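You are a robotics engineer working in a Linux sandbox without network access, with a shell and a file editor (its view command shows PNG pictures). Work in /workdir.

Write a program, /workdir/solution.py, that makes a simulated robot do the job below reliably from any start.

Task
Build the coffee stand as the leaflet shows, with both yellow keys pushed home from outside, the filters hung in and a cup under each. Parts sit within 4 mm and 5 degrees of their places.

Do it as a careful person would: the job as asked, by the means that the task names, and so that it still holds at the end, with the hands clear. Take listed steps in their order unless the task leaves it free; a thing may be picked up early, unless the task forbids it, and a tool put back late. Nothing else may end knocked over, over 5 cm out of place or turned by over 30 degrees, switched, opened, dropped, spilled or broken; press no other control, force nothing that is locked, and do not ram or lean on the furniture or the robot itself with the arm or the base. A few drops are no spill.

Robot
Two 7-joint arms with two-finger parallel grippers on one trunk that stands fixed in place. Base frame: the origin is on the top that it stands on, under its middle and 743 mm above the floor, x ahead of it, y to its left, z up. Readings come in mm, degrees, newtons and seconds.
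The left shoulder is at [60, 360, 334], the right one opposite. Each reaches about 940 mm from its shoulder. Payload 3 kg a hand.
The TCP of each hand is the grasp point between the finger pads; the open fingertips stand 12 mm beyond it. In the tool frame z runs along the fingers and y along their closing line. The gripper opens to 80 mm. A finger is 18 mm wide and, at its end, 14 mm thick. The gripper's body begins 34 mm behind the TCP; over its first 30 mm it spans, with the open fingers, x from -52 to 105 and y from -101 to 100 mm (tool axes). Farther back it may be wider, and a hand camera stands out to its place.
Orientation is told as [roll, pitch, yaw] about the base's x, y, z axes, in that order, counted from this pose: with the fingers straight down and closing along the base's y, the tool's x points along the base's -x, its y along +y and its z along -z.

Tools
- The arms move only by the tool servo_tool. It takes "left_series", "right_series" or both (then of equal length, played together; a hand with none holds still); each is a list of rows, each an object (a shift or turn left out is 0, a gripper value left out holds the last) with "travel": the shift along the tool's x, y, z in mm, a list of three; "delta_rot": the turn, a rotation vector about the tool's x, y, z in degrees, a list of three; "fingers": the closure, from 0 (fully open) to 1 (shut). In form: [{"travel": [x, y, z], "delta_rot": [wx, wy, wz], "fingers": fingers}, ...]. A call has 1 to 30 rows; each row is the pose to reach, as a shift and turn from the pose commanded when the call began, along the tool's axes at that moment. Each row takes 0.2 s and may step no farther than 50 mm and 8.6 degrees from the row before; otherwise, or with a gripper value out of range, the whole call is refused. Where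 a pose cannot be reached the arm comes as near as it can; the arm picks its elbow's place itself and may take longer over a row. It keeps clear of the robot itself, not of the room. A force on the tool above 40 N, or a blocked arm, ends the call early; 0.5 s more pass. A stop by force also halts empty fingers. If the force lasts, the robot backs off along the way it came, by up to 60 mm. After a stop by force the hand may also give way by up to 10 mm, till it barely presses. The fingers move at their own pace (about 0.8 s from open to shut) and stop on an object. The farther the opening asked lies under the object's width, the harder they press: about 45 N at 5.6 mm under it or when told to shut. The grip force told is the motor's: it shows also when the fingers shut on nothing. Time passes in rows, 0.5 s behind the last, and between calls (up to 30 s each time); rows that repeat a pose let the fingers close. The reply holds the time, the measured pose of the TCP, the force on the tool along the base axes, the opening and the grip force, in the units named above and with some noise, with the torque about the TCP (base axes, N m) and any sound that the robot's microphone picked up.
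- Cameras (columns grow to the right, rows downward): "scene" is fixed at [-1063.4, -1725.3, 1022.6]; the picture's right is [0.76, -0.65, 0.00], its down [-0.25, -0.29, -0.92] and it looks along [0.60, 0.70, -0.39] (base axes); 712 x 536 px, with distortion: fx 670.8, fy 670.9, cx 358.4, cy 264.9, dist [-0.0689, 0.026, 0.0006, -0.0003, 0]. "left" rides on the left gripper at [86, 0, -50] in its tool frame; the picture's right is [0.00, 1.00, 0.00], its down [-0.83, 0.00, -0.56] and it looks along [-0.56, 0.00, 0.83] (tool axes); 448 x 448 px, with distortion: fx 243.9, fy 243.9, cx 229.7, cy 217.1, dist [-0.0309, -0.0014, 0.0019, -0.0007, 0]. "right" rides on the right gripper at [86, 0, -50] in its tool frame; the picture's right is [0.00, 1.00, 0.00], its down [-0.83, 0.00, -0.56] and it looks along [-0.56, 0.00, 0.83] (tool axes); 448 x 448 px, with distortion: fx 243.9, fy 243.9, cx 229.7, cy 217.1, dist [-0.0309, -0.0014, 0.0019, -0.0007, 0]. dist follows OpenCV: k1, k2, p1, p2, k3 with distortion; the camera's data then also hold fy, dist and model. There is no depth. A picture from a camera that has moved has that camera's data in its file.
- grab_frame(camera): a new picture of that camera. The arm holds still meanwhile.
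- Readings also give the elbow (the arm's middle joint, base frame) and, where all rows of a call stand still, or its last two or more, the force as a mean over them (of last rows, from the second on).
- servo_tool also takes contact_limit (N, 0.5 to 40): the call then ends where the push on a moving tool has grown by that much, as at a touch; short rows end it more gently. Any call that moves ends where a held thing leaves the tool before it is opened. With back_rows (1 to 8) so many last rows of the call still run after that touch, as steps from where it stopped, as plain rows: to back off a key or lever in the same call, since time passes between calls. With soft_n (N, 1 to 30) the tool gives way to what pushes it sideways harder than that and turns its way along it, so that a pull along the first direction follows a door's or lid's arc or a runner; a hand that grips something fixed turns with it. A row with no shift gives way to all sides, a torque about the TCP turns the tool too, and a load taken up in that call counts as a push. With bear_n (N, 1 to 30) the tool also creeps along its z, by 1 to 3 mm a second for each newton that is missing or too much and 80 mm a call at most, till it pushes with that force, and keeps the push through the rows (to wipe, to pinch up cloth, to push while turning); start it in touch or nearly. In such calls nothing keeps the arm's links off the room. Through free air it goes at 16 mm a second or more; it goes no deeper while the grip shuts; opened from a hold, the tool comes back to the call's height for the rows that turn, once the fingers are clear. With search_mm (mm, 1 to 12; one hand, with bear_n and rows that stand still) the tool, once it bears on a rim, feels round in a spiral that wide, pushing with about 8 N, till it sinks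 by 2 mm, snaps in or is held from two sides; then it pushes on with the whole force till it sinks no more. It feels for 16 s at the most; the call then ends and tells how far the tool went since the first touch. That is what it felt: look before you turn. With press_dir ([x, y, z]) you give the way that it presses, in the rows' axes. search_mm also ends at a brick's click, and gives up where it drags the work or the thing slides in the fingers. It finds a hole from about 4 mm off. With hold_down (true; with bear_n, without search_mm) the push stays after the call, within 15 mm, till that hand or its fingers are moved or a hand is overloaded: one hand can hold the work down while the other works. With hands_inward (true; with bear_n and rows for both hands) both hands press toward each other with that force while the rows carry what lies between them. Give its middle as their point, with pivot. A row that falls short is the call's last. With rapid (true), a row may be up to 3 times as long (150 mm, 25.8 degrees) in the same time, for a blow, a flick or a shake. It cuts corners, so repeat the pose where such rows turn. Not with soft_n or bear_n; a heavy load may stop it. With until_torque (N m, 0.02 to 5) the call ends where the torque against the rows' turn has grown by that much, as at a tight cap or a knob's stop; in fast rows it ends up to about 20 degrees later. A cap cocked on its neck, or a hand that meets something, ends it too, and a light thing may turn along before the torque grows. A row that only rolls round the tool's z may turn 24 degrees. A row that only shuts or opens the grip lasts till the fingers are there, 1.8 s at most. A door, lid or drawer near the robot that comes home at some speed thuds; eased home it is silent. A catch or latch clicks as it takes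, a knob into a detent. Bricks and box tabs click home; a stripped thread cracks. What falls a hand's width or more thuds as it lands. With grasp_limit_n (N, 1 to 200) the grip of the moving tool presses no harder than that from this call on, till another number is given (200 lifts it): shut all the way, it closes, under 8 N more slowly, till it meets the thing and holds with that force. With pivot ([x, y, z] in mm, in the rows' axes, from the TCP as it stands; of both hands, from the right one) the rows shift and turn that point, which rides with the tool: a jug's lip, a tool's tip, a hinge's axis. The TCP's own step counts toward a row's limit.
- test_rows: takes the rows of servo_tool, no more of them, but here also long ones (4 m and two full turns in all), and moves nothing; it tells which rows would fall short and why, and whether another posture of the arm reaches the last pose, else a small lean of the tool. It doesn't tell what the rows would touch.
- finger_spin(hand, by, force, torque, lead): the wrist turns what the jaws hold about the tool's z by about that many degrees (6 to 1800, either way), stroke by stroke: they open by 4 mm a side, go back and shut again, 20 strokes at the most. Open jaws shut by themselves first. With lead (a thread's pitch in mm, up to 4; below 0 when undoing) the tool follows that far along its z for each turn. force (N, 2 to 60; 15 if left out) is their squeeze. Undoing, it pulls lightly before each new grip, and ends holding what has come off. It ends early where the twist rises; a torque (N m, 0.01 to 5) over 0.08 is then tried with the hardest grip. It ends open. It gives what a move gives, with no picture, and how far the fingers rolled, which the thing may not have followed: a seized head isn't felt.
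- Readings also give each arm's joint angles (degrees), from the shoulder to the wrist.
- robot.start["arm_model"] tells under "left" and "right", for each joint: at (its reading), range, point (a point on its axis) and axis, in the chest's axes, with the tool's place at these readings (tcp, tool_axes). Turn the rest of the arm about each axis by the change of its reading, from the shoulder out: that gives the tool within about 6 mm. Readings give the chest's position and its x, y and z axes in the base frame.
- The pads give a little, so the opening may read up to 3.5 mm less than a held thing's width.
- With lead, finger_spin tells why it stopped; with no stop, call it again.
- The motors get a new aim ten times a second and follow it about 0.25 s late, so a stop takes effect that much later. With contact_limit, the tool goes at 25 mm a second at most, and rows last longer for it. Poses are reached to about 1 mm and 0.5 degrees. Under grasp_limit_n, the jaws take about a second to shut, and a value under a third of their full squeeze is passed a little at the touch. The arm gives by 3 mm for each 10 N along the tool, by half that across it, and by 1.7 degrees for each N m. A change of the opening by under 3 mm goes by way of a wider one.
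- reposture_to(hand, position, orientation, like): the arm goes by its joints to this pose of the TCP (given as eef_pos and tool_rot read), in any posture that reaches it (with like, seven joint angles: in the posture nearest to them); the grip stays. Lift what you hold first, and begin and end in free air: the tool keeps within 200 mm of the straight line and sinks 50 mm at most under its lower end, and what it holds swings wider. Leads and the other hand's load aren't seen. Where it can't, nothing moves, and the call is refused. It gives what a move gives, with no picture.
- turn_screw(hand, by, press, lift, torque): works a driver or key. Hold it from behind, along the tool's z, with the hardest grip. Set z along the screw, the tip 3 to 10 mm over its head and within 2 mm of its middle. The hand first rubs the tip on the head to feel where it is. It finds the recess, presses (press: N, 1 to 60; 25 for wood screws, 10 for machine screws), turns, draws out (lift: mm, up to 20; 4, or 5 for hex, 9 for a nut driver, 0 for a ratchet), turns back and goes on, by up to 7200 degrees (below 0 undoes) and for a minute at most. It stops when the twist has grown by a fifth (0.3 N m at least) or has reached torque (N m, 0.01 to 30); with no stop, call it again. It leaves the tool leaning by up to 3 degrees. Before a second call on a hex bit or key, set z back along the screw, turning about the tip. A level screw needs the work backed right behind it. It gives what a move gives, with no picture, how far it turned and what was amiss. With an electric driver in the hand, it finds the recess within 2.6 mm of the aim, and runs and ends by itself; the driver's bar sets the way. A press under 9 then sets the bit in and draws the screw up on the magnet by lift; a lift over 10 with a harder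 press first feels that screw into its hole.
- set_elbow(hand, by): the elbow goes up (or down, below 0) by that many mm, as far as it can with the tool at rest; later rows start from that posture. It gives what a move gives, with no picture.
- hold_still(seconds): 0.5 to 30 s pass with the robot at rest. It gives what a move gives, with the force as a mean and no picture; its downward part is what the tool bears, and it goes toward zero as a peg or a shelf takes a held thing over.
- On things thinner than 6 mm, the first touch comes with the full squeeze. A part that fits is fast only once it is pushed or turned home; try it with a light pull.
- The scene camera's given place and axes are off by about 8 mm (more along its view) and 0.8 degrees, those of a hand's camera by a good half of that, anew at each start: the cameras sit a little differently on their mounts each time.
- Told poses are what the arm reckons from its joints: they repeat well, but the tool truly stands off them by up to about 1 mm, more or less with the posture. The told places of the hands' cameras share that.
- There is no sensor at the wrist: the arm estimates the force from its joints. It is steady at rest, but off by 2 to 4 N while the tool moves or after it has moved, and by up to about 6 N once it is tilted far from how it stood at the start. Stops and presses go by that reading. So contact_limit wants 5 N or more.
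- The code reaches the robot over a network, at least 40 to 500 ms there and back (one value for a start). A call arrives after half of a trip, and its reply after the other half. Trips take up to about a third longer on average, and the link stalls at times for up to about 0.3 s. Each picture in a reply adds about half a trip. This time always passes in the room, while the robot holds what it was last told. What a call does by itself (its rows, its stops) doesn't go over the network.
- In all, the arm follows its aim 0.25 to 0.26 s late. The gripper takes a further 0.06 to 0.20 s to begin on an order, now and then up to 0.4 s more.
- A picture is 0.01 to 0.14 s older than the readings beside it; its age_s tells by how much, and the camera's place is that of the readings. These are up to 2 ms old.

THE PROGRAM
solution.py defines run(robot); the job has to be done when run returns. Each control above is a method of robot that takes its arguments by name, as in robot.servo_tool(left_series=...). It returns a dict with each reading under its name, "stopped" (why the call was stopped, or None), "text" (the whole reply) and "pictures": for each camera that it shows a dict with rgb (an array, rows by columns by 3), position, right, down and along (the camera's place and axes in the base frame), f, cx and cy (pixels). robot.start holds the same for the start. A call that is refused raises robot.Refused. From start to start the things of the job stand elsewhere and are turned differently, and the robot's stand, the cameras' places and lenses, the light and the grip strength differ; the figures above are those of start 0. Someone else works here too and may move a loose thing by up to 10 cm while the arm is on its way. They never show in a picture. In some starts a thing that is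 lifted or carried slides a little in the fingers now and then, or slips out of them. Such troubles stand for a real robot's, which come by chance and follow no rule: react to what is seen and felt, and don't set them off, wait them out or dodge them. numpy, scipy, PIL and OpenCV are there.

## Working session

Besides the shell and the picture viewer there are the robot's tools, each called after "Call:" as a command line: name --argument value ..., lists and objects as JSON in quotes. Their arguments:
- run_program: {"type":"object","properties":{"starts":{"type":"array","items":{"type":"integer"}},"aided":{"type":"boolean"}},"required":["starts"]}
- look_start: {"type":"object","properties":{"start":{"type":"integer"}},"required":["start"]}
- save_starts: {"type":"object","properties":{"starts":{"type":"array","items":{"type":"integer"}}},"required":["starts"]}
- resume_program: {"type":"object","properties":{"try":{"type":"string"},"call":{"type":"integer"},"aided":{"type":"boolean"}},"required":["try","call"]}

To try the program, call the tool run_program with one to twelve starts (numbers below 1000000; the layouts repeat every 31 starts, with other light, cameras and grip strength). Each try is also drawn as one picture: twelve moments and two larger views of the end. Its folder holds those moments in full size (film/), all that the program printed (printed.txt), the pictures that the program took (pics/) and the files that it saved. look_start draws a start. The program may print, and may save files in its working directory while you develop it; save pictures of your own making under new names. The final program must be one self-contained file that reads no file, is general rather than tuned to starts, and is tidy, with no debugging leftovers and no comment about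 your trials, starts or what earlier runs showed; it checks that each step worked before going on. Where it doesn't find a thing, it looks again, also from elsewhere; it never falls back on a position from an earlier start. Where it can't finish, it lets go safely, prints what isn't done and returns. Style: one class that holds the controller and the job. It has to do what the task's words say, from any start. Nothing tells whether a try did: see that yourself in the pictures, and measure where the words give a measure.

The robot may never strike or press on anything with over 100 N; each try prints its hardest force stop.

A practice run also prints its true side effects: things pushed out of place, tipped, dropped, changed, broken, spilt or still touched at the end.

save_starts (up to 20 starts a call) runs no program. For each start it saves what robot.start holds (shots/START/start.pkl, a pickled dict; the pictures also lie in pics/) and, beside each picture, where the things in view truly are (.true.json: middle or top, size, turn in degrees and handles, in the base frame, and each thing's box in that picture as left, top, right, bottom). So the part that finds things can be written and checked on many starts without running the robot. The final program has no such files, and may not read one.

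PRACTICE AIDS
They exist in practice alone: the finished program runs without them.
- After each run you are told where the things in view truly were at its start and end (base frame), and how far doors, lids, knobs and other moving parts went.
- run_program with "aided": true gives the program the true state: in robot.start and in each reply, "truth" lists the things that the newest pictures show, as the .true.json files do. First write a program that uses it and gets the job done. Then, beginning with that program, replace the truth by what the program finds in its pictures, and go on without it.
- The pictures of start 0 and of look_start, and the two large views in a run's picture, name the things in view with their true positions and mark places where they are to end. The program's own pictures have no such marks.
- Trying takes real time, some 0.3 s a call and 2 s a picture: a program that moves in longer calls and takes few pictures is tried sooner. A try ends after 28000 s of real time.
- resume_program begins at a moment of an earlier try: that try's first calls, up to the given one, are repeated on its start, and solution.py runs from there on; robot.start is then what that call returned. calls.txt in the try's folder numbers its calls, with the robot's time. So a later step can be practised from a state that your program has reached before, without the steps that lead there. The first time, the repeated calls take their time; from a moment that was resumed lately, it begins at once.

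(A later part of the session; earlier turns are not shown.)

```bash
cd /workdir; cat src/30_fit.py src/40_find.py
```

```text
    # ------------------------------------------------------------------------- pictures

    def tool(self, hand):
        return pose(self.state[hand + '_eef_pos']) @ turn('xyz', *self.state[hand + '_tool_rot']) @ DOWN

    def make_view(self, hand, picture):
        rgb = np.ascontiguousarray(picture['rgb'])
        shade = cv2.cvtColor(rgb.astype(np.float32), cv2.COLOR_RGB2YCrCb) * np.float32([1, 2.5, 2.5])
        shade *= 100 / max(float(np.median(shade[:280, :, 0])), 30)
        return Record(hand=hand, tool=self.tool(hand), opening=self.state[hand + '_opening'], rgb=rgb,
                      shade=cv2.GaussianBlur(shade, (0, 0), 0.6), wobble=np.zeros(6), free=None, colours=None,
                      focal=np.array([picture['f'], picture.get('fy', picture['f'])]),
                      centre=np.array([picture['cx'], picture['cy']]),
                      lens=np.array(picture.get('dist', np.zeros(5)), float))

    def camera(self, view):
        return view.tool @ self.mount[view.hand] @ twist(view.wobble)

    @staticmethod
    def pixels(view, local):
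        """Where points, given in the camera's frame, show in the picture."""
        x, y = np.clip(local[:, :2] / np.maximum(local[:, 2:], 1), -2, 2).T
        k1, k2, p1, p2, k3 = view.lens
        square = x * x + y * y
        scale = 1 + square * (k1 + square * (k2 + square * k3))
        bent = np.c_[x * scale + 2 * p1 * x * y + p2 * (square + 2 * x * x),
                     y * scale + 2 * p2 * x * y + p1 * (square + 2 * y * y)]
        return np.where(local[:, 2:] > 1, bent * view.focal + view.centre, -1e4)

    def project(self, view, points):
        return self.pixels(view, carry(inverse(self.camera(view)), points))

    def rays(self, view, pixels):
        matrix = np.r_[np.c_[np.diag(view.focal), view.centre], [[0, 0, 1]]]
        flat = cv2.undistortPoints(np.array(pixels, float).reshape(-1, 1, 2), matrix, view.lens)[:, 0]
        return unit(np.c_[flat, np.ones(len(flat))]) @ self.camera(view)[:3, :3].T

    @staticmethod
    def sample(image, pixels):
        """The picture's values at pixels of any array shape."""
        flat = pixels.reshape(-1, 2).astype(np.float32)
        grid = np.resize(flat, (len(flat) // 1024 + 1, 1024, 2))
        values = cv2.remap(image, grid, None, cv2.INTER_LINEAR)
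        return values.reshape(-1, *image.shape[2:])[:len(flat)].reshape(*pixels.shape[:-1], *image.shape[2:])

    def in_picture(self, view, pixels):
        """Which pixels lie within the picture and clear of the gripper."""
        if view.free is None:
            view.free = np.zeros(view.rgb.shape[:2], np.uint8)
            view.free[4:-4, 4:-4] = 1
            body, _, _, _, *fingers = hand_solids(view.opening)
            pieces = [corners(box((-20, y, -50), (20, y + 30, -33))) for y in range(-105, 105, 30)]
            pieces += [np.r_[corners(a), corners(b)] for a, b in zip(fingers, fingers[1:])
                       if a.frame[1, 3] * b.frame[1, 3] > 0]
            for piece in pieces:
                spots = self.pixels(view, carry(inverse(self.mount[view.hand]), piece))
                hull = cv2.convexHull(spots.round().astype(np.int32))
                cv2.fillConvexPoly(view.free, hull, 0)
                cv2.polylines(view.free, [hull], True, 0, 9)
        column, row = np.clip(pixels.round().astype(int), 0, np.array(view.free.shape[::-1]) - 1).T
        return view.free[row, column] > 0

    def in_sight(self, view, points, things):
        """Which points are neither out of the picture nor behind one of the things."""
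        seen = self.in_picture(view, self.project(view, points))
        rays = self.camera(view)[:3, 3] - points[seen]
        steps = np.r_[1.5, 3, 5, 7, np.arange(10, 60, 4), np.arange(60, 330, 7)]
        within = steps < np.linalg.norm(rays, axis=1)[:, None] - 10
        probes = points[seen][:, None] + unit(rays)[:, None] * steps[:, None]
        hit = np.zeros(within.shape, bool)
        limit = np.broadcast_to(np.where(steps < 10, -0.4, np.where(steps < 60, 0.0, 1.5)), within.shape)
        hit[within] = distance_to(things, probes[within], 2.0) < limit[within]
        seen[seen] = ~hit.any(1)
        return seen

    # -------------------------------------------------------------- fitting shapes to edges

    def visible_edges(self, thing, view, others):
        """A thing's edge points and directions, in its own frame, a few pixels apart in a view."""
        eye = carry(inverse(thing.pose), self.camera(view)[:3, 3])
        points, directions = outline(SHAPES[thing.kind], eye)
        spacing = 0.5 * view.focal[0] / np.linalg.norm(points - eye, axis=1)
        apart = 5 if thing.kind in ('base', 'board', 'rack', 'leaflet') else 3
        keep = np.diff(np.cumsum(spacing) // apart, prepend=0) > 0
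        points, directions = points[keep], directions[keep]
        lengthwise = np.abs((unit(points - eye) * directions).sum(1)) > 0.93
        seen = self.in_sight(view, carry(thing.pose, points), [thing] + others) & ~lengthwise
        return points[seen], directions[seen]

    def edge_profiles(self, view, local, directions, reach):
        """The picture's slope across each modelled edge, and how a shift in space moves that edge."""
        spots = self.pixels(view, local)
        along = unit(self.pixels(view, local + 0.5 * directions) - spots)
        across = along[:, ::-1] * [1, -1]
        steps = np.arange(-reach - 1, reach + 1.01, 0.5)
        grid = (spots[:, None, None] + steps[:, None, None] * across[:, None, None]
                + np.array([-1.2, 0, 1.2])[:, None] * along[:, None, None])
        profile = self.sample(view.shade, grid).mean(2)
        gradient = np.c_[across, -(across * local[:, :2]).sum(1) / local[:, 2]] * view.focal[0] / local[:, 2:]
        return np.linalg.norm(profile[:, 2:] - profile[:, :-2], axis=2), gradient

    def match_edges(self, view, local, directions, reach):
        """How far across each modelled edge the picture's edge lies, with weight and gradient."""
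        slope, gradient = self.edge_profiles(view, local, directions, reach)
        before, middle, after = slope[:, :-2], slope[:, 1:-1], slope[:, 2:]
        steps = np.arange(-reach, reach + 0.01, 0.5)
        peaks = (middle >= after) & (middle > before)
        best = np.arange(len(local)), np.argmax(peaks * middle * np.exp(-0.5 * (steps / reach) ** 2), 1)
        bend = np.maximum(2 * middle[best] - before[best] - after[best], 1e-6)
        error = np.where(peaks[best], steps[best[1]] + 0.25 * (after[best] - before[best]) / bend, 0)
        return error, peaks[best] * ramp(middle[best], 2, 10), gradient

    def pivot(self, thing):
        """The frame in which a thing's freedom is told: the tool that holds it, else its middle."""
        holder = self.holder(thing)
        return self.tool(holder) if holder else pose(carry(thing.pose, SHAPES[thing.kind].points.mean(0)))

    def holder(self, thing):
        return next((hand for hand in HANDS if self.held[hand] is thing), None)

    @staticmethod
    def leverage(pivot, camera, local, gradient):
        """How shifts and turns in the pivot's frame move edges that are given in a camera's frame."""
        between = inverse(pivot) @ camera
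        push = gradient @ between[:3, :3].T
        return np.c_[push, np.cross(carry(between, local), push)]

    def snap(self, thing, views, freedom, spread):
        """Tries many small moves of a thing, some `spread` mm wide, and makes the one that fits best."""
        body, pivot, reach, profiles, rows = SHAPES[thing.kind], self.pivot(thing), 14, [], []
        for view in views:
            points, directions = self.visible_edges(thing, view, self.besides(thing))
            if len(points):
                camera = self.camera(view)
                seen_at = inverse(camera) @ thing.pose
                local = carry(seen_at, points)
                slope, gradient = self.edge_profiles(view, local, directions @ seen_at[:3, :3].T, reach)
                peaks = (slope[:, 1:-1] >= slope[:, 2:]) & (slope[:, 1:-1] > slope[:, :-2])
                profiles.append(peaks * ramp(slope[:, 1:-1], 2, 16))
                rows.append(self.leverage(pivot, camera, local, gradient))
        if not rows:
            return
        profiles, rows = np.vstack(profiles).astype(np.float32), np.vstack(rows)
        scale = freedom * np.repeat([1, 1 / np.linalg.norm(body.points.std(0))], 3)
        chance, best = np.random.default_rng(0), np.zeros((1, 6))
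        for share, blur in ((0.6, 2.5), (0.35, 2), (0.2, 1.5), (0.1, 1.5), (0.05, 1.5)):
            smooth = cv2.GaussianBlur(profiles, (13, 1), blur)
            smooth[:, [0, -1]] = 0
            steps = np.r_[best, best[chance.integers(len(best), size=600)]
                          + chance.normal(0, share * spread, (600, 6)) * scale]
            columns = np.clip(2 * (steps @ rows.T + reach) + 0.5, 0, 4 * reach).astype(int)
            best = steps[np.argsort(-smooth[np.arange(len(rows)), columns].sum(1))[:8]]
        thing.pose = pivot @ twist(best[0]) @ inverse(pivot) @ thing.pose

    def refit(self, thing, views, freedom, spread=8):
        """Finds a thing's exact pose from a rough one."""
        self.snap(thing, views, freedom, spread)
        self.snap(thing, views, freedom, spread / 2)
        self.fit([thing], views, freedom, (2, 2, 2))

    def besides(self, *things):
        return [other for other in self.things if all(other is not thing for thing in things)]

    def fit(self, things, views, freedom=FLAT, reaches=(6, 4, 3, 2, 2), calibrate=False):
        """Moves the things till their edges lie on those in the views, and rates the result.

        `freedom` tells, from 0 to 1, how free each shift and turn is. With `calibrate`, the mounts
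        of the cameras are fitted too, with the finger pads as marks that are fixed to the tool.
        """
        count = len(things)
        total = 6 * (count + 2 + len(views))
        stiffness = np.r_[np.tile(np.repeat([0.02, 5.0], 3) / (freedom + 1e-6) ** 2, count),
                          np.tile([0.01] * 3 + [1e4] * 3 if calibrate else [1e12] * 6, 2),
                          np.tile([3.0] * 3 + [4e5] * 3 if len(views) > 1 else [1e12] * 6, len(views))]
        pivots, gone = [self.pivot(thing) for thing in things], np.zeros(total)
        for stage, reach in enumerate(reaches):
            if stage % 3 == 0:
                edges = {(i, k): self.visible_edges(thing, view, self.besides(thing))
                         for i, view in enumerate(views) for k, thing in enumerate(things)}
            normal, pull, tally = np.diag(stiffness), -stiffness * gone, np.zeros((count, 2))
            for i, view in enumerate(views):
                camera = self.camera(view)
                mount_at = 6 * (count + HANDS.index(view.hand)) + np.arange(6)
                targets = [(k, inverse(camera) @ thing.pose, *edges[i, k]) for k, thing in enumerate(things)]
                if calibrate:
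                    targets.append((None, inverse(self.mount[view.hand]), *pad_edges(view.opening)[:2]))
                for k, seen_at, points, directions in targets:
                    if not len(points):
                        continue
                    local = carry(seen_at, points)
                    error, strength, gradient = self.match_edges(view, local, directions @ seen_at[:3, :3].T, reach)
                    weight = strength / (1 + (error / (0.15 + reach / 4)) ** 2)
                    rows, at = -np.c_[gradient, np.cross(local, gradient)], mount_at
                    if k is not None:
                        rows = np.c_[rows, rows, self.leverage(pivots[k], camera, local, gradient)]
                        at = np.r_[at, 6 * (count + 2 + i) + np.arange(6), 6 * k + np.arange(6)]
                        tally[k] += (strength * (np.abs(error) < np.maximum(1, 220 / local[:, 2]))).sum(), len(error)
                    normal[np.ix_(at, at)] += rows.T @ (rows * weight[:, None])
                    pull[at] += rows.T @ (weight * error)
            steps = np.linalg.solve(normal, pull).reshape(-1, 6)
            gone += steps.ravel()
            for thing, pivot, step, (matched, seen) in zip(things, pivots, steps, tally):
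                thing.pose = pivot @ twist(step) @ inverse(pivot) @ thing.pose
                thing.match, thing.seen = matched / (seen + 15), seen
            for hand, step in zip(HANDS, steps[count:]):
                self.mount[hand] = self.mount[hand] @ twist(step * calibrate)
            for view, step in zip(views, steps[count + 2:]):
                view.wobble = view.wobble + step
        self.last_wobble = [v.wobble for v in views]  #DEV
        for view in views:
            view.wobble = np.zeros(6)

    def find_pads(self, hand, views):
        """Sets a camera's place on its hand from where the finger pads show."""
        dark = np.log(np.median([cv2.GaussianBlur(v.rgb.max(2), (0, 0), 1) for v in views], axis=0) + 5)
        points, _, away = pad_edges(views[0].opening)
        outside, inside = (carry(inverse(MOUNT), points + s * away) for s in (1.2, -1.2))
        offset = np.zeros(3)
        for spread, step in (((16, 16, 26), 2.0), ((2, 2, 4), 0.5)):
            grid = np.array(list(itertools.product(*[np.arange(-s, s + 0.1, step) for s in spread]))) + offset
            off, on = (self.sample(dark.astype(np.float32), self.pixels(
                views[0], (side - grid[:, None]).reshape(-1, 3))).reshape(len(grid), -1)
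                for side in (outside, inside))
            offset = grid[np.argmax(np.clip(off - on, -0.5, 0.5).mean(1))]
        self.mount[hand] = MOUNT @ pose(offset)


    # ------------------------------------------------------------------ finding the things

    @staticmethod
    def tint(view):
        """Each pixel's redness, blueness and brightness, as logarithms."""
        logs = np.log(cv2.GaussianBlur(view.rgb.astype(np.float32), (0, 0), 1) + 4)
        return np.dstack([logs[..., 0] - logs[..., 1], logs[..., 2] - logs[..., 1], logs[..., 1]])

    def learn_table(self, hand, views):
        """Notes how the table looks to a camera, which tells the camera's colour cast."""
        top = lattice(np.arange(130, 560, 10), np.arange(-650, 400, 10), [0])
        spots = [self.project(view, top) for view in views]
        self.table_tint[hand] = np.median(np.vstack(
            [self.sample(self.tint(v), s[self.in_picture(v, s)]) for v, s in zip(views, spots)]), axis=0)

    def colour(self, view, name):
        """How much each pixel has the named colour, from 0 to 1."""
        if view.colours is None:
            red, blue, light = np.moveaxis(self.tint(view) - self.table_tint[view.hand], 2, 0)
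            glare = ramp(view.rgb[..., :2].min(2).astype(np.float32), 215, 245)
            yellow = ramp(-blue + 0.25 * glare, 0.35, 0.5) * ramp(red + 0.15 * glare, -0.1, -0.02)
            wood = ramp(red + 0.6 * blue, 0.06, 0.16)
            view.colours = dict(
                wood=wood, yellow=yellow * ramp(light, -0.6, -0.3) * (1 - wood),
                tan=ramp(red - blue, 0.14, 0.26) * (1 - wood) * (1 - yellow),
                white=ramp(blue - red, 0.06, 0.14) * ramp(light, -0.8, -0.4) * ramp(red, -0.3, -0.2),
                green=ramp(-red, 0.18, 0.3) * ramp(-blue, -0.15, -0.05),
                plain=ramp(-np.hypot(red, blue), -0.18, -0.12))
        return view.colours[name]

    def colour_at(self, name, points, views, steepness=4):
        """That colour's share at points of the room, over the views, and how well they are seen."""
        total, weight = np.zeros(len(points)), np.zeros(len(points))
        for view in views:
            spots = self.project(view, points)
            seen = np.flatnonzero(self.in_picture(view, spots))
            steep = unit(self.camera(view)[:3, 3] - points[seen])[:, 2] ** steepness + 0.02
            total[seen] += steep * self.sample(self.colour(view, name), spots[seen])
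            weight[seen] += steep
        return total / np.maximum(weight, 1e-6), weight

    def flat_guesses(self, kind, views, area, level=0.0):
        """Poses in an area at which a level thing's outline best matches its colour from above."""
        looks, body, cell = LOOKS[kind], SHAPES[kind], 3.0
        middle = (body.low + body.high) / 2 * [1, 1, 0]
        radius = int(np.linalg.norm(body.high[:2] - middle[:2]) / cell) + 7
        xs, ys = (np.arange(low - radius * cell, high + radius * cell, cell) for low, high in area)
        share, _ = self.colour_at(looks.colour, lattice(xs, ys, [level + looks.top]), views)
        chart = share.reshape(len(xs), len(ys)).astype(np.float32)
        if looks.colour == 'white':     # the robot is white too
            chart[xs < 135] = 0
        steps = np.arange(-radius, radius + 1) * cell
        depth = shape_distance(body, lattice(steps, steps, [looks.top - 1 - looks.rest]) + middle)
        inside, outside = (depth < 0) & (depth > -looks.band), (depth > 3) & (depth < 3 + looks.band)
        pattern = (inside / inside.sum() - outside / outside.sum()).reshape(len(steps), -1).astype(np.float32)
        scores = np.array([cv2.matchTemplate(chart, cv2.warpAffine(
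            pattern, cv2.getRotationMatrix2D((radius, radius), float(yaw), 1), pattern.shape), cv2.TM_CCORR)
            for yaw in looks.yaws])
        best, apart = scores.max(0), max(10, int(min(body.high[:2] - middle[:2]) / cell))
        for _ in range(12):
            i, j = np.unravel_index(np.argmax(best), best.shape)
            if best[i, j] < 0.12:
                break
            yield (shift(xs[i + radius], ys[j + radius], level + looks.rest)
                   @ turn('z', looks.yaws[np.argmax(scores[:, i, j])]) @ pose(-middle))
            best[max(i - apart, 0):i + apart + 1, max(j - apart, 0):j + apart + 1] = 0

    def spots(self, name, views, area):
        """Places over an area at which several views show a small patch of the named colour."""
        patches, rays = [], []
        for view in views:
            mask = (self.colour(view, name) > 0.5).astype(np.uint8)
            _, labels, stats, centres = cv2.connectedComponentsWithStats(mask)
            small = (stats[:, 4] >= 12) & (stats[:, 4] < 5000) & self.in_picture(view, np.nan_to_num(centres))
            for i in np.flatnonzero(small):
                left, top, width, height, size = stats[i]
                small[i] = mask[max(top - 12, 0):top + height + 12, max(left - 12, 0):left + width + 12].sum() < 2 * size
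            patch = small[labels].astype(np.float32)
            patches.append(0.6 * cv2.GaussianBlur(patch, (0, 0), 1.5) + 0.8 * cv2.GaussianBlur(patch, (0, 0), 5))
            if small.any():
                rays += [(self.camera(view)[:3, 3], ray) for ray in self.rays(view, centres[small]) if ray[2] < -0.3]
        if not rays:
            return []
        heights = np.arange(2, 250, 2.0)
        points = np.vstack([eye + np.outer((heights - eye[2]) / ray[2], ray) for eye, ray in rays])
        support, doubt = np.zeros(len(points)), np.zeros(len(points))
        for view, patch in zip(views, patches):
            pixels = self.project(view, points)
            seen, value = self.in_picture(view, pixels), self.sample(patch, pixels)
            support, doubt = support + seen * value, doubt + seen * (1 - value)
        within = np.all([(points[:, i] > low) & (points[:, i] < high) for i, (low, high) in enumerate(area)], axis=0)
        score = np.where(within & (support > 1.25), support - 0.25 * doubt, -np.inf).reshape(len(rays), -1)
        eyes, ways = np.array(rays).transpose(1, 0, 2)
        across = np.eye(3) - ways[:, :, None] * ways[:, None]
        places = []
        while len(places) < 7 and score.max() > -1:
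            ray, step = np.unravel_index(np.argmax(score), score.shape)
            place = points[ray * len(heights) + step]
            for reach in (12, 6, 4, 4):
                misses = (across @ (eyes - place)[..., None])[..., 0]
                weight = 1 / (1 + (np.linalg.norm(misses, axis=1) / reach) ** 4)
                place = place + np.linalg.solve(np.tensordot(weight, across, 1) + 0.01 * np.eye(3), weight @ misses)
            score[ray], score[np.linalg.norm(misses, axis=1) < 14] = -np.inf, -np.inf
            if all(np.linalg.norm(place - other) > 15 for other in places):
                places.append(place)
        return places

    def colour_rating(self, name, poses, inside, outside, views):
        """How well each pose puts some points on a colour and others off it."""
        poses = np.array(poses)
        points = np.r_[inside, outside] @ poses[:, :3, :3].transpose(0, 2, 1) + poses[:, None, :3, 3]
        share = self.colour_at(name, points.reshape(-1, 3), views, 0)[0].reshape(len(poses), -1)
        return share[:, :len(inside)].mean(1) - share[:, len(inside):].mean(1)

    def edge_rating(self, kind, poses, views):
        """How well each pose puts a shape's edges near edges in the views."""
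        ratings = np.zeros(len(poses))
        for view, (i, placed) in itertools.product(views, enumerate(poses)):
            seen_at = inverse(self.camera(view)) @ placed
            points, directions = (each[::8] for each in outline(SHAPES[kind], inverse(seen_at)[:3, 3]))
            local = carry(seen_at, points)
            seen = self.in_picture(view, self.pixels(view, local))
            if seen.any():
                error, strength, _ = self.match_edges(view, local[seen], directions[seen] @ seen_at[:3, :3].T, 3)
                ratings[i] += (strength * np.exp(-(error / 2) ** 2) - 0.25).sum()
        return ratings

    def key_guesses(self, place, views):
        """Poses of a key near a yellow spot, standing or lying on what is there."""
        level = min((0, 14, BASE_TOP, 100, BOARD_TOP), key=lambda top: abs(place[2] - 11 - top))
        probes = lattice(np.arange(-27, 42, 4), np.arange(-14, 15, 4), np.arange(2, 29, 4))
        depth = shape_distance(SHAPES['key'], probes)
        guesses = []
        for rest in KEY_RESTS:
            poses = [shift(place[0] + x, place[1] + y, level) @ spin @ rest
                     for spin in (turn('z', yaw) for yaw in range(0, 360, 15))
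                     for x, y in lattice(*[(-8, -4, 0, 4, 8)] * 2)]
            ratings = self.colour_rating('yellow', poses, probes[depth < -1][::2],
                                         probes[(depth > 4) & (depth < 7)][::5], views)
            if ratings.max() > 0.2:
                guesses.append(poses[np.argmax(ratings)])
        return guesses

    def filter_guesses(self, place, views):
        """Poses of a filter whose grip is at a green spot."""
        inside, outside = lattice(np.arange(-21, 22, 7), [-4.5, 4.5], [-4.5, 4.5]), lattice([-33, 33], [0], [0])
        poses = [pose(place) @ turn('yz', rise, yaw) for rise in range(-80, 81, 16) for yaw in range(0, 180, 12)]
        chance = np.random.default_rng(0)
        for spread in (6, 4, 2, 1, 0):
            ratings = self.colour_rating('green', poses, inside, outside, views)
            grip = poses[np.argmax(ratings)]
            poses = [grip] + [grip @ twist(step) for step in chance.normal(0, spread, (150, 6)) * [1.5, .6, .6, 0, .04, .04]]
        if ratings.max() < 0.3:
            return []
        poses = [grip @ turn('xz', roll, end) @ shift(-np.mean(GRIP_X), 0, -GRIP_Z)
                 for end in (0, 180) for roll in range(0, 360, 10)]
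        poses = [p for p in poses if carry(p, np.r_[ring(0, 40, 3), [(0, 0, -85)]])[:, 2].min() > -18
                 and (p[2, 2] > -0.5 or p[2, 3] < 60)]
        ratings, guesses = self.edge_rating('filter', poses, views), []
        for i in np.argsort(-ratings):
            if len(guesses) < 3 and all(gap(poses[i], other)[1] > 15 for other in guesses):
                guesses.append(poses[i])
        return guesses

    def best_views(self, point, views, count=5):
        """The views that show a point from nearest and steepest."""
        seeing = [v for v in views if self.in_picture(v, self.project(v, point[None]))[0]]
        offsets = [self.camera(v)[:3, 3] - point for v in seeing]
        return [seeing[i] for i in np.argsort([o @ o / max(o[2], 1) for o in offsets])[:count]]

    def guesses(self, kind, views, area):
        """Yields, for each place where such a thing may be, the views of it and its likely poses."""
        if kind in ('key', 'filter'):
            for place in self.spots(LOOKS[kind].colour, views, area):
                near = self.best_views(place, views)
                yield near, (self.key_guesses if kind == 'key' else self.filter_guesses)(place, near)
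            return
        for guess in self.flat_guesses(kind, views, area):
            near, poses = self.best_views(self.middle(part(kind, guess)), views), [guess]
            if kind == 'upright':
                poses.append(guess @ shift(228) @ turn('z', 180))
            elif kind == 'leaflet':
                poses.append(guess @ shift(200) @ turn('z', 180))
            elif kind == 'cup':
                cup = part(kind, guess)
                self.snap(cup, near, FLAT * (np.arange(6) < 3), 8)
                poses = [cup.pose @ turn('z', yaw) for yaw in range(0, 360, 8)]
                poses = [poses[i] for i in np.argsort(-self.edge_rating(kind, poses, near))[:2]]
            yield near, poses

    @staticmethod
    def middle(thing):
        body = SHAPES[thing.kind]
        return carry(thing.pose, (body.low + body.high) / 2)

    def overlaps(self, thing, others):
        """Whether a thing would stand inside one of the others, or is one of them seen again."""
        edges = carry(thing.pose, SHAPES[thing.kind].points[::6])
        edges += 2 * unit(self.middle(thing) - edges) - [0, 0, 1]
        return ((distance_to(others, edges, 5) < -0.5).mean() > 0.2 or edges[:, 2].min() < -15
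                or any(np.linalg.norm(self.middle(t) - self.middle(thing)) < 18
                       for t in others if t.kind == thing.kind))

    def detect(self, kind, views, wanted, area=TABLE):
        """Up to so many things of a kind that the views show and that aren't known yet, best first."""
        found = []
        for near, poses in self.guesses(kind, views, area):
            tries = [t for t in (part(kind, p) for p in poses) if not self.overlaps(t, self.things + found)]
            for thing in tries:
                self.refit(thing, near, LOOKS[kind].freedom)
            if self.chatty: print('   ', kind, [(self.middle(t).round(), round(heading(t.pose)), round(float(t.match), 2), int(t.seen)) for t in tries])  #DEV
            tries = [t for t in tries if t.match > LOOKS[kind].least and not self.overlaps(t, self.things + found)]
            found += sorted(tries, key=lambda t: -t.match)[:1]
            if sum(t.match > LOOKS[kind].least + 0.2 for t in found) >= wanted:
                break
        return sorted(found, key=lambda t: -t.match)[:wanted]

    def found(self):
        return [thing for thing in self.things if thing.kind in LOOKS]

    def missing(self, kind):
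        return LOOKS[kind].count - sum(thing.kind == kind for thing in self.things)

    def take_stock(self, views):
        """Calibrates the cameras on the first views, and finds the things in them."""
        for hand in HANDS:
            own = [view for view in views if view.hand == hand]
            self.find_pads(hand, own)
            self.learn_table(hand, own)
        for kind in LOOKS:
            self.things += self.detect(kind, views, self.missing(kind))
            if kind == 'rack':
                self.fit(self.found(), views, reaches=(6, 4, 3, 2, 2, 2), calibrate=True)
```

```bash
cd /workdir; cat src/50_arm.py src/60_plan.py
```

```text
    # ------------------------------------------------------------- the arms' reach and room

    def arm_model(self, hand):
        model = self.state['arm_model'][hand]
        chest = pose(self.state['chest position'], np.transpose(self.state['chest axes']))
        axes = unit(np.array(model['axis']) @ chest[:3, :3].T)
        tool = chest @ pose(model['tcp'], Rotation.from_matrix(np.transpose(model['tool_axes'])).as_matrix())
        limits = np.radians(model['range']).T
        limits[1, 3] -= np.radians(5)       # folded farther, the arm is too near to itself
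        return Record(at=np.radians(model['at']), limits=limits, tool=tool, axes=axes,
                      points=carry(chest, model['point']), cross=np.cross(np.eye(3), axes[:, None]))

    def joints(self, hand):
        return np.radians(self.state[hand + '_joint angles'])

    def forward(self, hand, angles):
        """For each row of joint angles: the tool's pose, and each joint's place and axis."""
        arm, angles = self.arms[hand], np.atleast_2d(angles)
        spin, origin, points, axes = np.tile(np.eye(3), (len(angles), 1, 1)), 0, [], []
        for change, point, axis, cross in zip((angles - arm.at).T[..., None, None], arm.points, arm.axes, arm.cross):
            points.append(spin @ point + origin)
            axes.append(spin @ axis)
            spin = spin @ (np.eye(3) + np.sin(change) * cross + (1 - np.cos(change)) * (cross @ cross))
            origin = points[-1] - spin @ point
        tools = np.tile(np.eye(4), (len(angles), 1, 1))
        tools[:, :3, :3], tools[:, :3, 3] = spin @ arm.tool[:3, :3], spin @ arm.tool[:3, 3] + origin
        return tools, np.stack(points, 1), np.stack(axes, 1)

    def solve(self, hand, targets, angles, pull=0.15, rounds=45):
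        """Joint angles for the targets, sought from the given ones, and which targets they reach."""
        low, high = self.arms[hand].limits + np.radians([[4], [-4]])
        for remaining in range(rounds, 0, -1):
            tools, points, axes = self.forward(hand, angles)
            spin = Rotation.from_matrix(targets[:, :3, :3] @ tools[:, :3, :3].transpose(0, 2, 1)).as_rotvec()
            error = np.c_[(targets - tools)[:, :3, 3] / 300, spin][..., None]
            columns = np.concatenate([np.cross(axes, tools[:, None, :3, 3] - points) / 300, axes], 2)
            rows = columns.transpose(0, 2, 1)
            away = np.maximum(low + 0.4 - angles, 0) - np.maximum(angles - high + 0.4, 0)
            drift = (pull * (remaining > 6) * ((REST - angles) * EASE + 4 * away))[..., None]
            step = (drift + columns @ np.linalg.solve(rows @ columns + 1e-3 * np.eye(6), error - rows @ drift))[..., 0]
            angles = np.clip(angles + step / np.maximum(np.abs(step).max(1, keepdims=True) / 0.4, 1), low, high)
        return angles, np.linalg.norm(error, axis=(1, 2)) < 0.002

    def strain(self, hand, angles):
        """How awkward postures are: far from rest, near the joints' ends, or stretched out."""
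        low, high = self.arms[hand].limits
        room = np.minimum(angles - low, high - angles)
        return ((EASE * (angles - REST) ** 2).sum(-1) / 4 + 2 * (ramp(room, 0.4, 0) ** 2).sum(-1)
                + 3 * ramp(angles[..., 3], 0.95, 0.45))

    def postures(self, hand, targets):
        """For each target a few ways to reach it, the easiest first, and how awkward each is."""
        targets, shoulder = np.array(targets), self.arms[hand].points[0]
        seeds = np.tile(POSTURE_SEEDS, (len(targets), 1, 1))
        x, y, _ = (targets[:, :3, 3] - 150 * targets[:, :3, 2] - shoulder).T
        seeds[..., 0] += self.arms[hand].axes[0, 2] * np.arctan2(y, x)[:, None]
        angles, reached = self.solve(hand, targets.repeat(len(POSTURE_SEEDS), axis=0), seeds.reshape(-1, 7))
        costs = np.where(reached, self.strain(hand, angles), np.inf).reshape(len(targets), -1)
        order = np.argsort(costs, axis=1)
        return (np.take_along_axis(angles.reshape(seeds.shape), order[..., None], 1),
                np.take_along_axis(costs, order, 1))

    def arm_balls(self, hand, angles):
        """For each posture: the tool's pose, and balls (x, y, z, radius) that cover the arm."""
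        tools, points, axes = self.forward(hand, angles)
        shoulder, upper, elbow, wrist = (points[:, i] for i in (1, 2, 3, 4))
        lower = elbow + (wrist - elbow) - axes[:, 4] * ((wrist - elbow) * axes[:, 4]).sum(1, keepdims=True)
        balls = [(shoulder + s * 60 * axes[:, 1], 68) for s in SIDES]
        balls += [(shoulder + t * (upper - shoulder), 64) for t in (0.3, 0.5, 0.7, 0.9)]
        balls += [(elbow + s * 50 * axes[:, 3], 66) for s in SIDES]
        balls += [(lower + t * (wrist - lower), 60) for t in (0.1, 0.3, 0.45)]
        balls += [(lower + t * (wrist - lower) + 75 * axes[:, 5], 42) for t in (0.55, 0.7, 0.85)]
        balls += [(wrist + d * axes[:, 5], 55) for d in (-20, 30, 78)]
        return tools, np.stack([np.c_[centre, np.full(len(centre), radius)] for centre, radius in balls], 1)

    def whole_arm(self, hand, angles):
        """Balls that cover an arm with its hand in one posture."""
        tools, balls = self.arm_balls(hand, angles)
        cover = np.array([(0, -65, -65, 60), (0, 0, -65, 60), (0, 65, -65, 60), (90, 0, -70, 35), (0, 0, -10, 55),
                          (-25, 25, -140, 65), (0, 0, -200, 55), (0, 0, -255, 50)])
        return np.r_[balls[0], np.c_[carry(tools[0], cover[:, :3]), cover[:, 3]]]

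    @staticmethod
    def room(balls, things, reach=40, floor=0):
        """For each row of balls, the least gap between them and the things or the table."""
        points, radii = balls[..., :3].reshape(-1, 3), balls[..., 3].ravel()
        gaps = np.minimum(distance_to(things, points, radii + reach), points[:, 2] - floor) - radii
        return gaps.reshape(len(balls), -1).min(1)

    @staticmethod
    def spread(poses, balls):
        """The balls of a body, once for each of its poses."""
        poses = np.array(poses)
        points = balls[:, :3] @ poses[:, :3, :3].transpose(0, 2, 1) + poses[:, None, :3, 3]
        radii = balls[:, 3] if balls.shape[1] > 3 else np.zeros(len(balls))
        return np.concatenate([points, np.broadcast_to(radii[:, None], (*points.shape[:2], 1))], 2)

    def arm_room(self, hand, angles, things, other=None):
        """For each posture, the least gap between the arm and the things, the robot or the table."""
        tools, balls = self.arm_balls(hand, angles)
        partner = HANDS[hand == 'left']
        other = self.whole_arm(partner, self.joints(partner) if other is None else other)
        outer = np.concatenate([balls[:, 8:], self.spread(tools, hand_balls(80)[::12])], 1)

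        def gaps(first, second):
            apart = np.linalg.norm(first[:, :, None, :3] - second[:, None, :, :3], axis=3)
            return (apart - first[:, :, None, 3] - second[:, None, :, 3]).min((1, 2))
        return np.min([self.room(balls[:, 6:], things), gaps(np.concatenate([balls, outer], 1), other[None]) - 25,
                       gaps(outer[:, 6:], balls[:, :5]) - 5, self.room(outer, self.all('trunk'), 60, -100) - 22], axis=0)

    def path_room(self, hand, start, end, opening):
        """The room along a turn of the joints, evenly, from one posture to another."""
        angles = np.linspace(start, end, int(np.abs(end - start).max() / 0.035) + 2)
        tools, held = self.forward(hand, angles)[0], self.held[hand]
        things = self.besides(held)
        rooms = [self.arm_room(hand, angles, things), self.room(self.spread(tools, hand_balls(opening)), things)]
        if held:
            load = self.spread(tools @ held.in_hand, load_points(held.kind))
            upper = self.arm_balls(hand, angles)[1][:, :8]
            apart = np.linalg.norm(load[:, ::7, None, :3] - upper[:, None, :, :3], axis=3) - upper[:, None, :, 3]
            rooms += [self.room(load, things), apart.min((1, 2))]
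        return np.min(rooms, axis=0), tools[:, :3, 3]

    def route(self, hand, start, goal, opening):
        """Postures that lead from one to another with room to spare, or None."""
        ends = [self.path_room(hand, q, q, opening)[0][0] for q in (start, goal)]

        def clear(first, second):
            rooms, places = self.path_room(hand, first, second, opening)
            need = np.full(len(rooms), 25.0)
            for angles, room, place in ((first, ends[0], places[0]), (second, ends[1], places[-1])):
                if angles is start or angles is goal:
                    need = np.minimum(need, room - 2 + 0.12 * np.linalg.norm(places - place, axis=1))
            return (rooms >= need).all() and places[:, 2].max() < 750

        if clear(start, goal):
            return [goal]
        tools = self.forward(hand, [start, goal])[0]
        layers = []
        for angles, tool in zip((start, goal), tools):
            offsets = [(0, 0, rise) for rise in (70, 140, 220, 320)]
            offsets += list(self.chance.normal((0, 0, 170), 100, (14, 3)))
            found, reached = self.solve(hand, np.array([moved(tool, o) for o in offsets]),
                                        np.tile(angles, (len(offsets), 1)), pull=0, rounds=15)
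            ways = (q for q in found[reached] if (clear(start, q) if angles is start else clear(q, goal)))
            layers.append(list(itertools.islice(ways, 4)))
        options = [[q] for q in layers[0] + layers[1]] + [list(pair) for pair in itertools.product(*layers)]
        for _ in range(30):
            between = (start + goal) / 2 + self.chance.normal(0, 0.45, 7)
            between[[1, 3]] = self.chance.normal((-0.2, 1.6), 0.3)
            options += [[a, np.clip(between, *self.arms[hand].limits + [[0.1], [-0.1]]), b]
                        for a, b in itertools.product(layers[0][-1:], layers[1][-1:])]
        for option in options:
            if all(clear(a, b) for a, b in zip([start] + option, option + [goal])):
                return option + [goal]
        return None

    # ------------------------------------------------------------------- planning a move

    def hand_room(self, tools, opening, things, floor=0):
        """The room that the hand has at each pose; a coarse look first spares most of the work."""
        balls = hand_balls(opening)
        rooms = self.room(self.spread(tools, balls[::9]), things, 36, floor)
        close = np.flatnonzero((rooms > 0) & (rooms < 35))
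        if len(close):
            rooms[close] = self.room(self.spread(np.array(tools)[close], balls), things, 15, floor)
        return np.minimum(rooms, 15)

    def stroke_room(self, tools, ways, opening, things, floor=0, shares=(0, 0.15, 0.35, 0.65, 1)):
        """The hand's least room on the straight ways that lead to the poses from the given offsets."""
        tools, rooms = np.array(tools), np.full(len(tools), 15.0)
        for share in shares:
            alive = np.flatnonzero(rooms > 0)
            if len(alive):
                poses = tools[alive]
                poses[:, :3, 3] += share * np.broadcast_to(ways, (len(tools), 3))[alive]
                rooms[alive] = np.minimum(rooms[alive], self.hand_room(poses, opening, things, floor))
        return rooms

    @staticmethod
    def sweep_room(points, way, things):
        """The least gap between the things and points that are moved along a way of offsets."""
        steps = resample([(0, 0, 0), *way], 8)[0]
        return distance_to(things, (points + steps[:, None]).reshape(-1, 3), 12).min()

    def way_out(self, thing, others, movable):
        """The way on which a thing comes free, and the things that would be lifted with it."""
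        points, up = points_of(thing), np.array([0, 0, HOVER])
        if thing.kind != 'filter':
            return [up / 9, up], [t for t in movable if self.sweep_room(points, [up], [t]) < (3 if t.kind == 'filter' else -1)]
        asides = [up / 9] + [carry(turn('z', yaw), step) for step in ((20, 0, 25), (45, 0, 4)) for yaw in range(0, 360, 30)]
        ways = [[aside, aside * [1, 1, 0] + 1.2 * up] for aside in asides]
        rooms = [min(self.sweep_room(points[::2], way, others), 1.5) - 0.03 * np.hypot(*way[0][:2]) for way in ways]
        return ways[np.argmax(rooms)], []

    def open_grasps(self, thing, others, movable, way):
        """The grasps that the hand can come in to, each with a cost and the things that are in its way."""
        found = []
        near = [t for t in others if distance_to([t], points_of(thing)[::5], 260).min() < 260]
        grasps = [g for g in GRASPS[thing.kind](thing.pose[2, :3]) if (thing.pose @ g.pose)[2, 2] < -0.55]
        for opening, group in itertools.groupby(sorted(grasps, key=lambda g: g.opening), lambda g: g.opening):
            group = list(group)
            tools = np.array([thing.pose @ g.pose for g in group])
            costs = np.where(self.stroke_room(tools, -HOVER * tools[:, :3, 2], opening, [thing]) > 0.4, 0, np.inf)
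            blockers = [[] for _ in group]
            for other in near:
                alive = np.flatnonzero(costs < np.inf)
                if not len(alive):
                    break
                rooms = self.stroke_room(tools[alive], -HOVER * tools[alive, :3, 2], opening, [other], -99)
                for offset in way:
                    shares = np.linspace(0, 1, int(np.linalg.norm(offset) / 30) + 2)[1:]
                    rooms = np.minimum(rooms, self.stroke_room(tools[alive], offset, opening, [other], -99, shares))
                blocked = rooms < (4 if other.kind == 'filter' else 1)
                toll = ASIDE[other.kind] if any(other is t for t in movable) else np.inf
                costs[alive] += np.where(blocked, toll, 1.5 * ramp(rooms, 12, 1))
                for i in alive[blocked]:
                    blockers[i].append(other)
            found += [Record(grasp=g, cost=g.cost + c, blockers=b) for g, c, b in zip(group, costs, blockers) if c < np.inf]
        return sorted(found, key=lambda option: option.cost)

    def stroke(self, hand, postures, costs, tools, things):
        """The first posture from which the arm follows a row of tool poses with ease, at its first pose."""
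        low, high = self.arms[hand].limits
        for angles in postures[costs < np.inf]:
            found, reached = self.solve(hand, np.array(tools), np.tile(angles, (len(tools), 1)), pull=0, rounds=12)
            if (reached.all() and np.abs(found - angles).max() < 0.9 and np.minimum(found - low, high - found).min() > 0.1
                    and self.arm_room(hand, found, things, PARKED).min() > 4):
                return found[0]
        return None

    def pickups(self, thing, others, movable, way, brief=False):
        """The ways in which either arm can come to a thing and take it along a way, the best first."""
        options = self.open_grasps(thing, others, movable, way)
        options = options[:15] + options[15::max(len(options) // (25 if brief else 70), 1)]
        found = []
        for hand in HANDS if options else ():
            tools = [thing.pose @ option.grasp.pose for option in options]
            for option, tool, postures, costs in zip(options, tools, *self.postures(hand, tools)):
                if costs[0] < np.inf:
                    stay = [t for t in others if all(t is not b for b in option.blockers)]
                    row = [tool @ shift(z=-HOVER), tool, *(moved(tool, w) for w in way)]
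                    found.append(Record(thing=thing, hand=hand, grasp=option.grasp, blockers=option.blockers, way=way,
                                        cost=option.cost + costs[0] + self.doubt(hand, thing, option.grasp),
                                        taking=functools.cache(functools.partial(self.stroke, hand, postures, costs, row, stay))))
        return sorted(found, key=lambda pickup: pickup.cost)

    def doubt(self, hand, thing, chosen):
        """A cost for ways that are like those that went wrong before."""
        return sum(0.3 + 1.5 * (hand == other) * (gap(chosen.pose, frame)[1] < 20)
                   for other, kind, frame in self.failures if kind == thing.kind)

    def liftings(self, thing, others, movable=(), brief=False):
        way, burdens = self.way_out(thing, others, movable)
        found = self.pickups(thing, [t for t in others if all(t is not b for b in burdens)], movable, way, brief)
        for pickup in found:
            pickup.blockers = burdens + pickup.blockers
            pickup.cost += sum(ASIDE[t.kind] for t in burdens)
        return found

    def moves(self, pickups, goals, others):
        """Yields the ways to set a thing down at one of the goals after one of the pickups, the best first.

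        A goal has a `pose` for the thing, a `cost`, and the `way` to that pose as offsets from it.
        """
        pairs = [(pickup.cost + goal.cost + 0.5 * (1 + tool[2, 2]), pickup, goal, tool)
                 for goal in goals for pickup in pickups
                 if (tool := goal.pose @ pickup.grasp.pose)[2, 2] < 0.3 and (pickup.grasp.seats or goal.place is None)]
        pairs.sort(key=lambda pair: pair[0])
        for first in range(0, min(len(pairs), 1200), 150):
            batch = [pair for pair in pairs[first:first + 150]
                     if self.hand_room([pair[3]], pair[1].grasp.opening, others)[0] > 0.5]
            options = []
            for hand in HANDS:
                own = [pair for pair in batch if pair[1].hand == hand]
                options += zip(own, *self.postures(hand, [pair[3] for pair in own])) if own else []
            for (cost, pickup, goal, tool), postures, costs in sorted(options, key=lambda o: o[0][0] + o[2][0]):
                ways = [*goal.way, -HOVER * tool[:3, 2]]
                if (costs[0] == np.inf or pickup.taking() is None
                        or self.stroke_room([tool] * len(ways), ways, pickup.grasp.opening, others).min() < 0.5):
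                    continue
                setting = self.stroke(pickup.hand, postures, costs, [moved(tool, w) for w in ways] + [tool], others)
                if setting is not None:
                    yield Record(**{**vars(pickup), 'cost': cost + costs[0]}, goal=goal, setting=setting)

    def all(self, kind):
        return [thing for thing in self.things if thing.kind == kind]

    def stand(self):
        """The base's pose, turned so that its y axis points to the front, where the handles go."""
        base = self.all('base')[0].pose if self.site is None else self.site
        return base if base[:3, 1] @ self.front > 0 else base @ turn('z', 180)

    def seats(self, kind, side, turns=None):
        """Where a thing of a kind may sit in the stand, on one side of its middle."""
        up, out = np.array([0, 0, 1.0]), side * self.stand()[:3, 0]
        if kind == 'upright':
            places = [shift(side * MORTISE_X, 0, BASE_TOP - TENON) @ turn('yz', -90, yaw) for yaw in (0, 180)]
            way = [70 * up, (TENON + 12) * up]
        elif kind == 'board':
            places, way = [shift(z=SHOULDER_Z) @ turn('z', yaw) for yaw in (0, 180)], [85 * up, 50 * up]
        elif kind == 'key':
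            places = [turn('z', 90 - 90 * side) @ shift(MORTISE_X + 7, 0, BOARD_TOP) @ turn('z', 180)]
            way = [42 * out + 50 * up, 42 * out + 3 * up]
        else:
            places = [shift(side * SEAT_X, 0, SEAT_Z if kind == 'cup' else BOARD_TOP) @ turn('z', 90 + yaw)
                      for yaw in turns or [0]]
            way = [70 * up, 15 * up] if kind == 'cup' else [125 * up, 60 * up]
        return [spot(self.stand() @ place, way, place=place, side=side, final=not turns) for place in places]

    def open_sides(self, kind):
        taken = [thing.seat.side for thing in self.all(kind) if thing.seat and thing.seat.final]
        return [side for side in sides_of(kind) if side not in taken]

    def free_seats(self, thing, turns=None):
        """The seats that no other thing of its kind fills; a thing that is in one stays on that side."""
        taken = [other.seat.side for other in self.all(thing.kind) if other.seat and other is not thing]
        return [seat for side in sides_of(thing.kind) if side not in taken for seat in self.seats(thing.kind, side, turns)]

    def built(self, kinds):
        """The stand's parts of these kinds, as they will sit."""
        return [part(kind, self.stand() if kind == 'base' else self.seats(kind, side)[0].pose)
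                for kind in kinds for side in sides_of(kind)]

    @staticmethod
    def loose(thing):
        return thing.kind in ASIDE and thing.seat is None

    def chart_table(self, views):
        """Notes which points lie well within the table's top."""
        xs, ys = (np.arange(low - 100, high + 100, 20) for low, high in TABLE)
        points = lattice(xs, ys, [0])
        bare, seen = np.zeros(len(points)), np.zeros(len(points))
        for view in views:
            shown = self.in_sight(view, points, self.things)
            bare[shown] += self.sample(self.colour(view, 'plain'), self.project(view, points[shown]))
            seen += shown
        nearest = distance_to(self.found(), points, 300)
        top = ((bare > 0.7 * seen) | (nearest < 60) | (distance_to(self.all('trunk'), points, 90) < 90)) & (nearest < 300)
        within = cv2.erode(top.reshape(len(xs), -1).astype(np.uint8), np.ones((7, 7)), borderValue=0)
        self.top = points[within.ravel() > 0, :2]

    def rests(self, thing, clear_of=(), count=45):
        """Places on the table, as goals, where a thing is in nobody's way and easy to take up again."""
        kind, others = thing.kind, self.besides(thing)
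        reserved = self.built(STEPS[:1]) + ([part('rack', self.rack_home)] if self.rack_home is not None and kind != 'rack' else [])
        if self.site is not None:
            reserved.append(part('base', blend(self.all('base')[0].pose, self.site, 0.5)))
        places = self.top[self.chance.integers(len(self.top), size=2500)] + self.chance.uniform(-8, 8, (2500, 2))
        lyings = [LYING[kind][i] for i in self.chance.integers(len(LYING[kind]), size=len(places))]
        frames = np.array([shift(*place) @ turn('z', self.chance.uniform(0, 360)) for place in places])
        points = np.concatenate([self.spread([frame @ lying.after], load_points(kind)[::len(load_points(kind)) // 40])
                                 for frame, lying in zip(frames, lyings)])[..., :3]
        cells = np.round((points[..., :2] - self.top[0]) / 20) @ [1000, 1]
        gaps, spare, apart = (distance_to(things, points.reshape(-1, 3), 130).reshape(len(frames), -1).min(1)
                              for things in (others, reserved, clear_of))
        fits = (np.isin(cells, np.round((self.top - self.top[0]) / 20) @ [1000, 1]).all(1)
                & (gaps > (45 if kind == 'filter' else 22)) & (spare > 45) & (apart > 105))
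        reach = np.linalg.norm(places[:, None] - [arm.points[0, :2] for arm in self.arms.values()], axis=2)
        costs = (ramp(gaps, 110, 20) + ramp(spare, 130, 45) + np.array([lying.cost for lying in lyings])
                 + np.linalg.norm(places - self.middle(thing)[:2], axis=1) / (200 if kind == 'rack' else 700))
        merit = costs + 2 * ramp(reach.min(1), 330, 200) + ramp(reach.max(1), 700, 900) * (kind != 'rack')
        best = [i for i in np.argsort(merit + self.chance.uniform(0, 0.7, len(costs))) if fits[i]][:count]
        return [spot(frames[i] @ lyings[i].pose, LOWERING, costs[i], after=frames[i] @ lyings[i].after) for i in best]

    def onward(self, thing, rest):
        """What it will cost to bring a thing from a rest to its seat, when its turn has come."""
        earlier = STEPS[:STEPS.index(thing.kind)]
        others = [t for t in self.besides(thing) if t.kind not in earlier] + self.built(earlier)
        pickups = self.liftings(part(thing.kind, rest.after), others, brief=True)
        seats = [seat for seat in self.free_seats(thing) if rest.side in (None, seat.side)]
        move = next(self.moves(pickups, seats, others), None)
        if move is None and thing.kind == 'filter' and rest.place is None:
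            move = next(self.moves(pickups, self.free_seats(thing, ASKEW), others), None)
            return move.cost + DETOUR if move else np.inf
        return move.cost if move else np.inf

    def detour(self, thing, pickups, rests):
        """The best move to one of the rests, counting the way on from there."""
        best, tried = None, []
        for move in self.moves(pickups, rests, self.besides(thing)):
            if thing.kind == 'rack':
                return move
            if all(move.goal is not goal for goal in tried):
                tried.append(move.goal)
                move.cost += DETOUR + min(self.onward(thing, move.goal), 12)
                best = move if best is None or move.cost < best.cost else best
                if len(tried) > 14 or (len(tried) > 2 and best.cost < pickups[0].cost + 11):
                    break
        return best

    def next_move(self, thing, goals=None, keep=()):
        """The next move toward bringing a thing to one of the goals, or else out of the way of `keep`."""
        others = self.besides(thing)
        pickups = self.liftings(thing, others, [t for t in others if self.loose(t) and all(t is not k for k in keep)])
        if not pickups:
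            return None
        move = next(self.moves(pickups, goals, others), None) if goals else None
        if move is None and goals and thing.kind == 'filter' and thing.seat is None:
            move = self.detour(thing, pickups, self.free_seats(thing, ASKEW))
        if move is None or (move.cost > pickups[0].cost + 6 and thing.kind != 'filter'):
            roundabout = self.detour(thing, pickups, self.rests(thing, keep))
            move = min(filter(None, (move, roundabout)), key=lambda m: m.cost, default=None)
        return self.clearing(move, keep) if move and move.blockers else move

    def clearing(self, move, keep=()):
        """The next move toward having those things out of the way that block a move."""
        for blocker in sorted(move.blockers, key=lambda t: t.kind != 'filter'):
            if first := self.next_move(blocker, None, [*keep, move.thing]):
                return Record(**{**vars(first), 'cost': move.cost})
        return None

    def choose_site(self):
        """A pose for the base at which both its ends are in easy reach; None if it may stay."""
        base = self.all('base')[0]
        fixed = [t for t in self.besides(base) if not self.loose(t)]
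        shoulders = np.array([arm.points[0, :2] for arm in self.arms.values()])
        square = np.clip(-heading(base.pose) % 180 - 90, -24, 24)
        options = []
        for x, y, spin in lattice(np.arange(-120, 260, 12), np.arange(-180, 260, 12), (0, square / 2, square)):
            site = moved(base.pose, (x, y, 0)) @ turn('z', spin)
            reach = np.linalg.norm(carry(site, [(s * 186, 0, 0) for s in SIDES])[:, None, :2] - shoulders, axis=2)
            cramp = 12 * ramp(reach.min(), 305, 250) + 6 * ramp(reach.max(), 780, 900) + abs(square - spin) / 20
            options.append((cramp + np.hypot(x, y) / 150 + bool(x or y or spin), site))
        best, least = None, np.inf
        for cost, site in sorted(options, key=lambda option: option[0])[:400]:
            if cost < least:
                cost += 12 * ramp(distance_to(fixed, carry(site, BASE_RIM), 200).min(), 125, 45)
                cost += sum(ASIDE.get(t.kind, np.inf) for t in self.swept(site)) / 2
                best, least = (site, cost) if cost < least else (best, least)
        return best if best is not None and max(gap(best, base.pose)) > 1 else None

    def swept(self, site):
        """The things that the base would hit on its way to a site."""
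        base = self.all('base')[0]
        shares = np.linspace(0, 1, int(max(gap(base.pose, site)) / 10) + 2)
        points = np.vstack([carry(blend(base.pose, site, share), BASE_RIM) for share in shares])
        return [t for t in self.besides(base)
                if distance_to([t], points, 12).min() < min(distance_to([t], points[:len(BASE_RIM)], 12).min() - 1, 8)]

    def hemmed_in(self, thing):
        """Whether the parts that come before a thing will make it hard to take from where it lies."""
        earlier = STEPS[:STEPS.index(thing.kind)]
        built = self.built(earlier)
        if distance_to(built, points_of(thing), 150).min() > 140:
            return False
        others = [t for t in self.besides(thing) if t.kind not in earlier]
        costs = [next((p.cost for p in self.liftings(thing, things, [t for t in others if self.loose(t)], True)
                       if p.taking() is not None and p.grasp.seats), np.inf) for things in (others + built, others)]
        return costs[0] > costs[1] + 2
```

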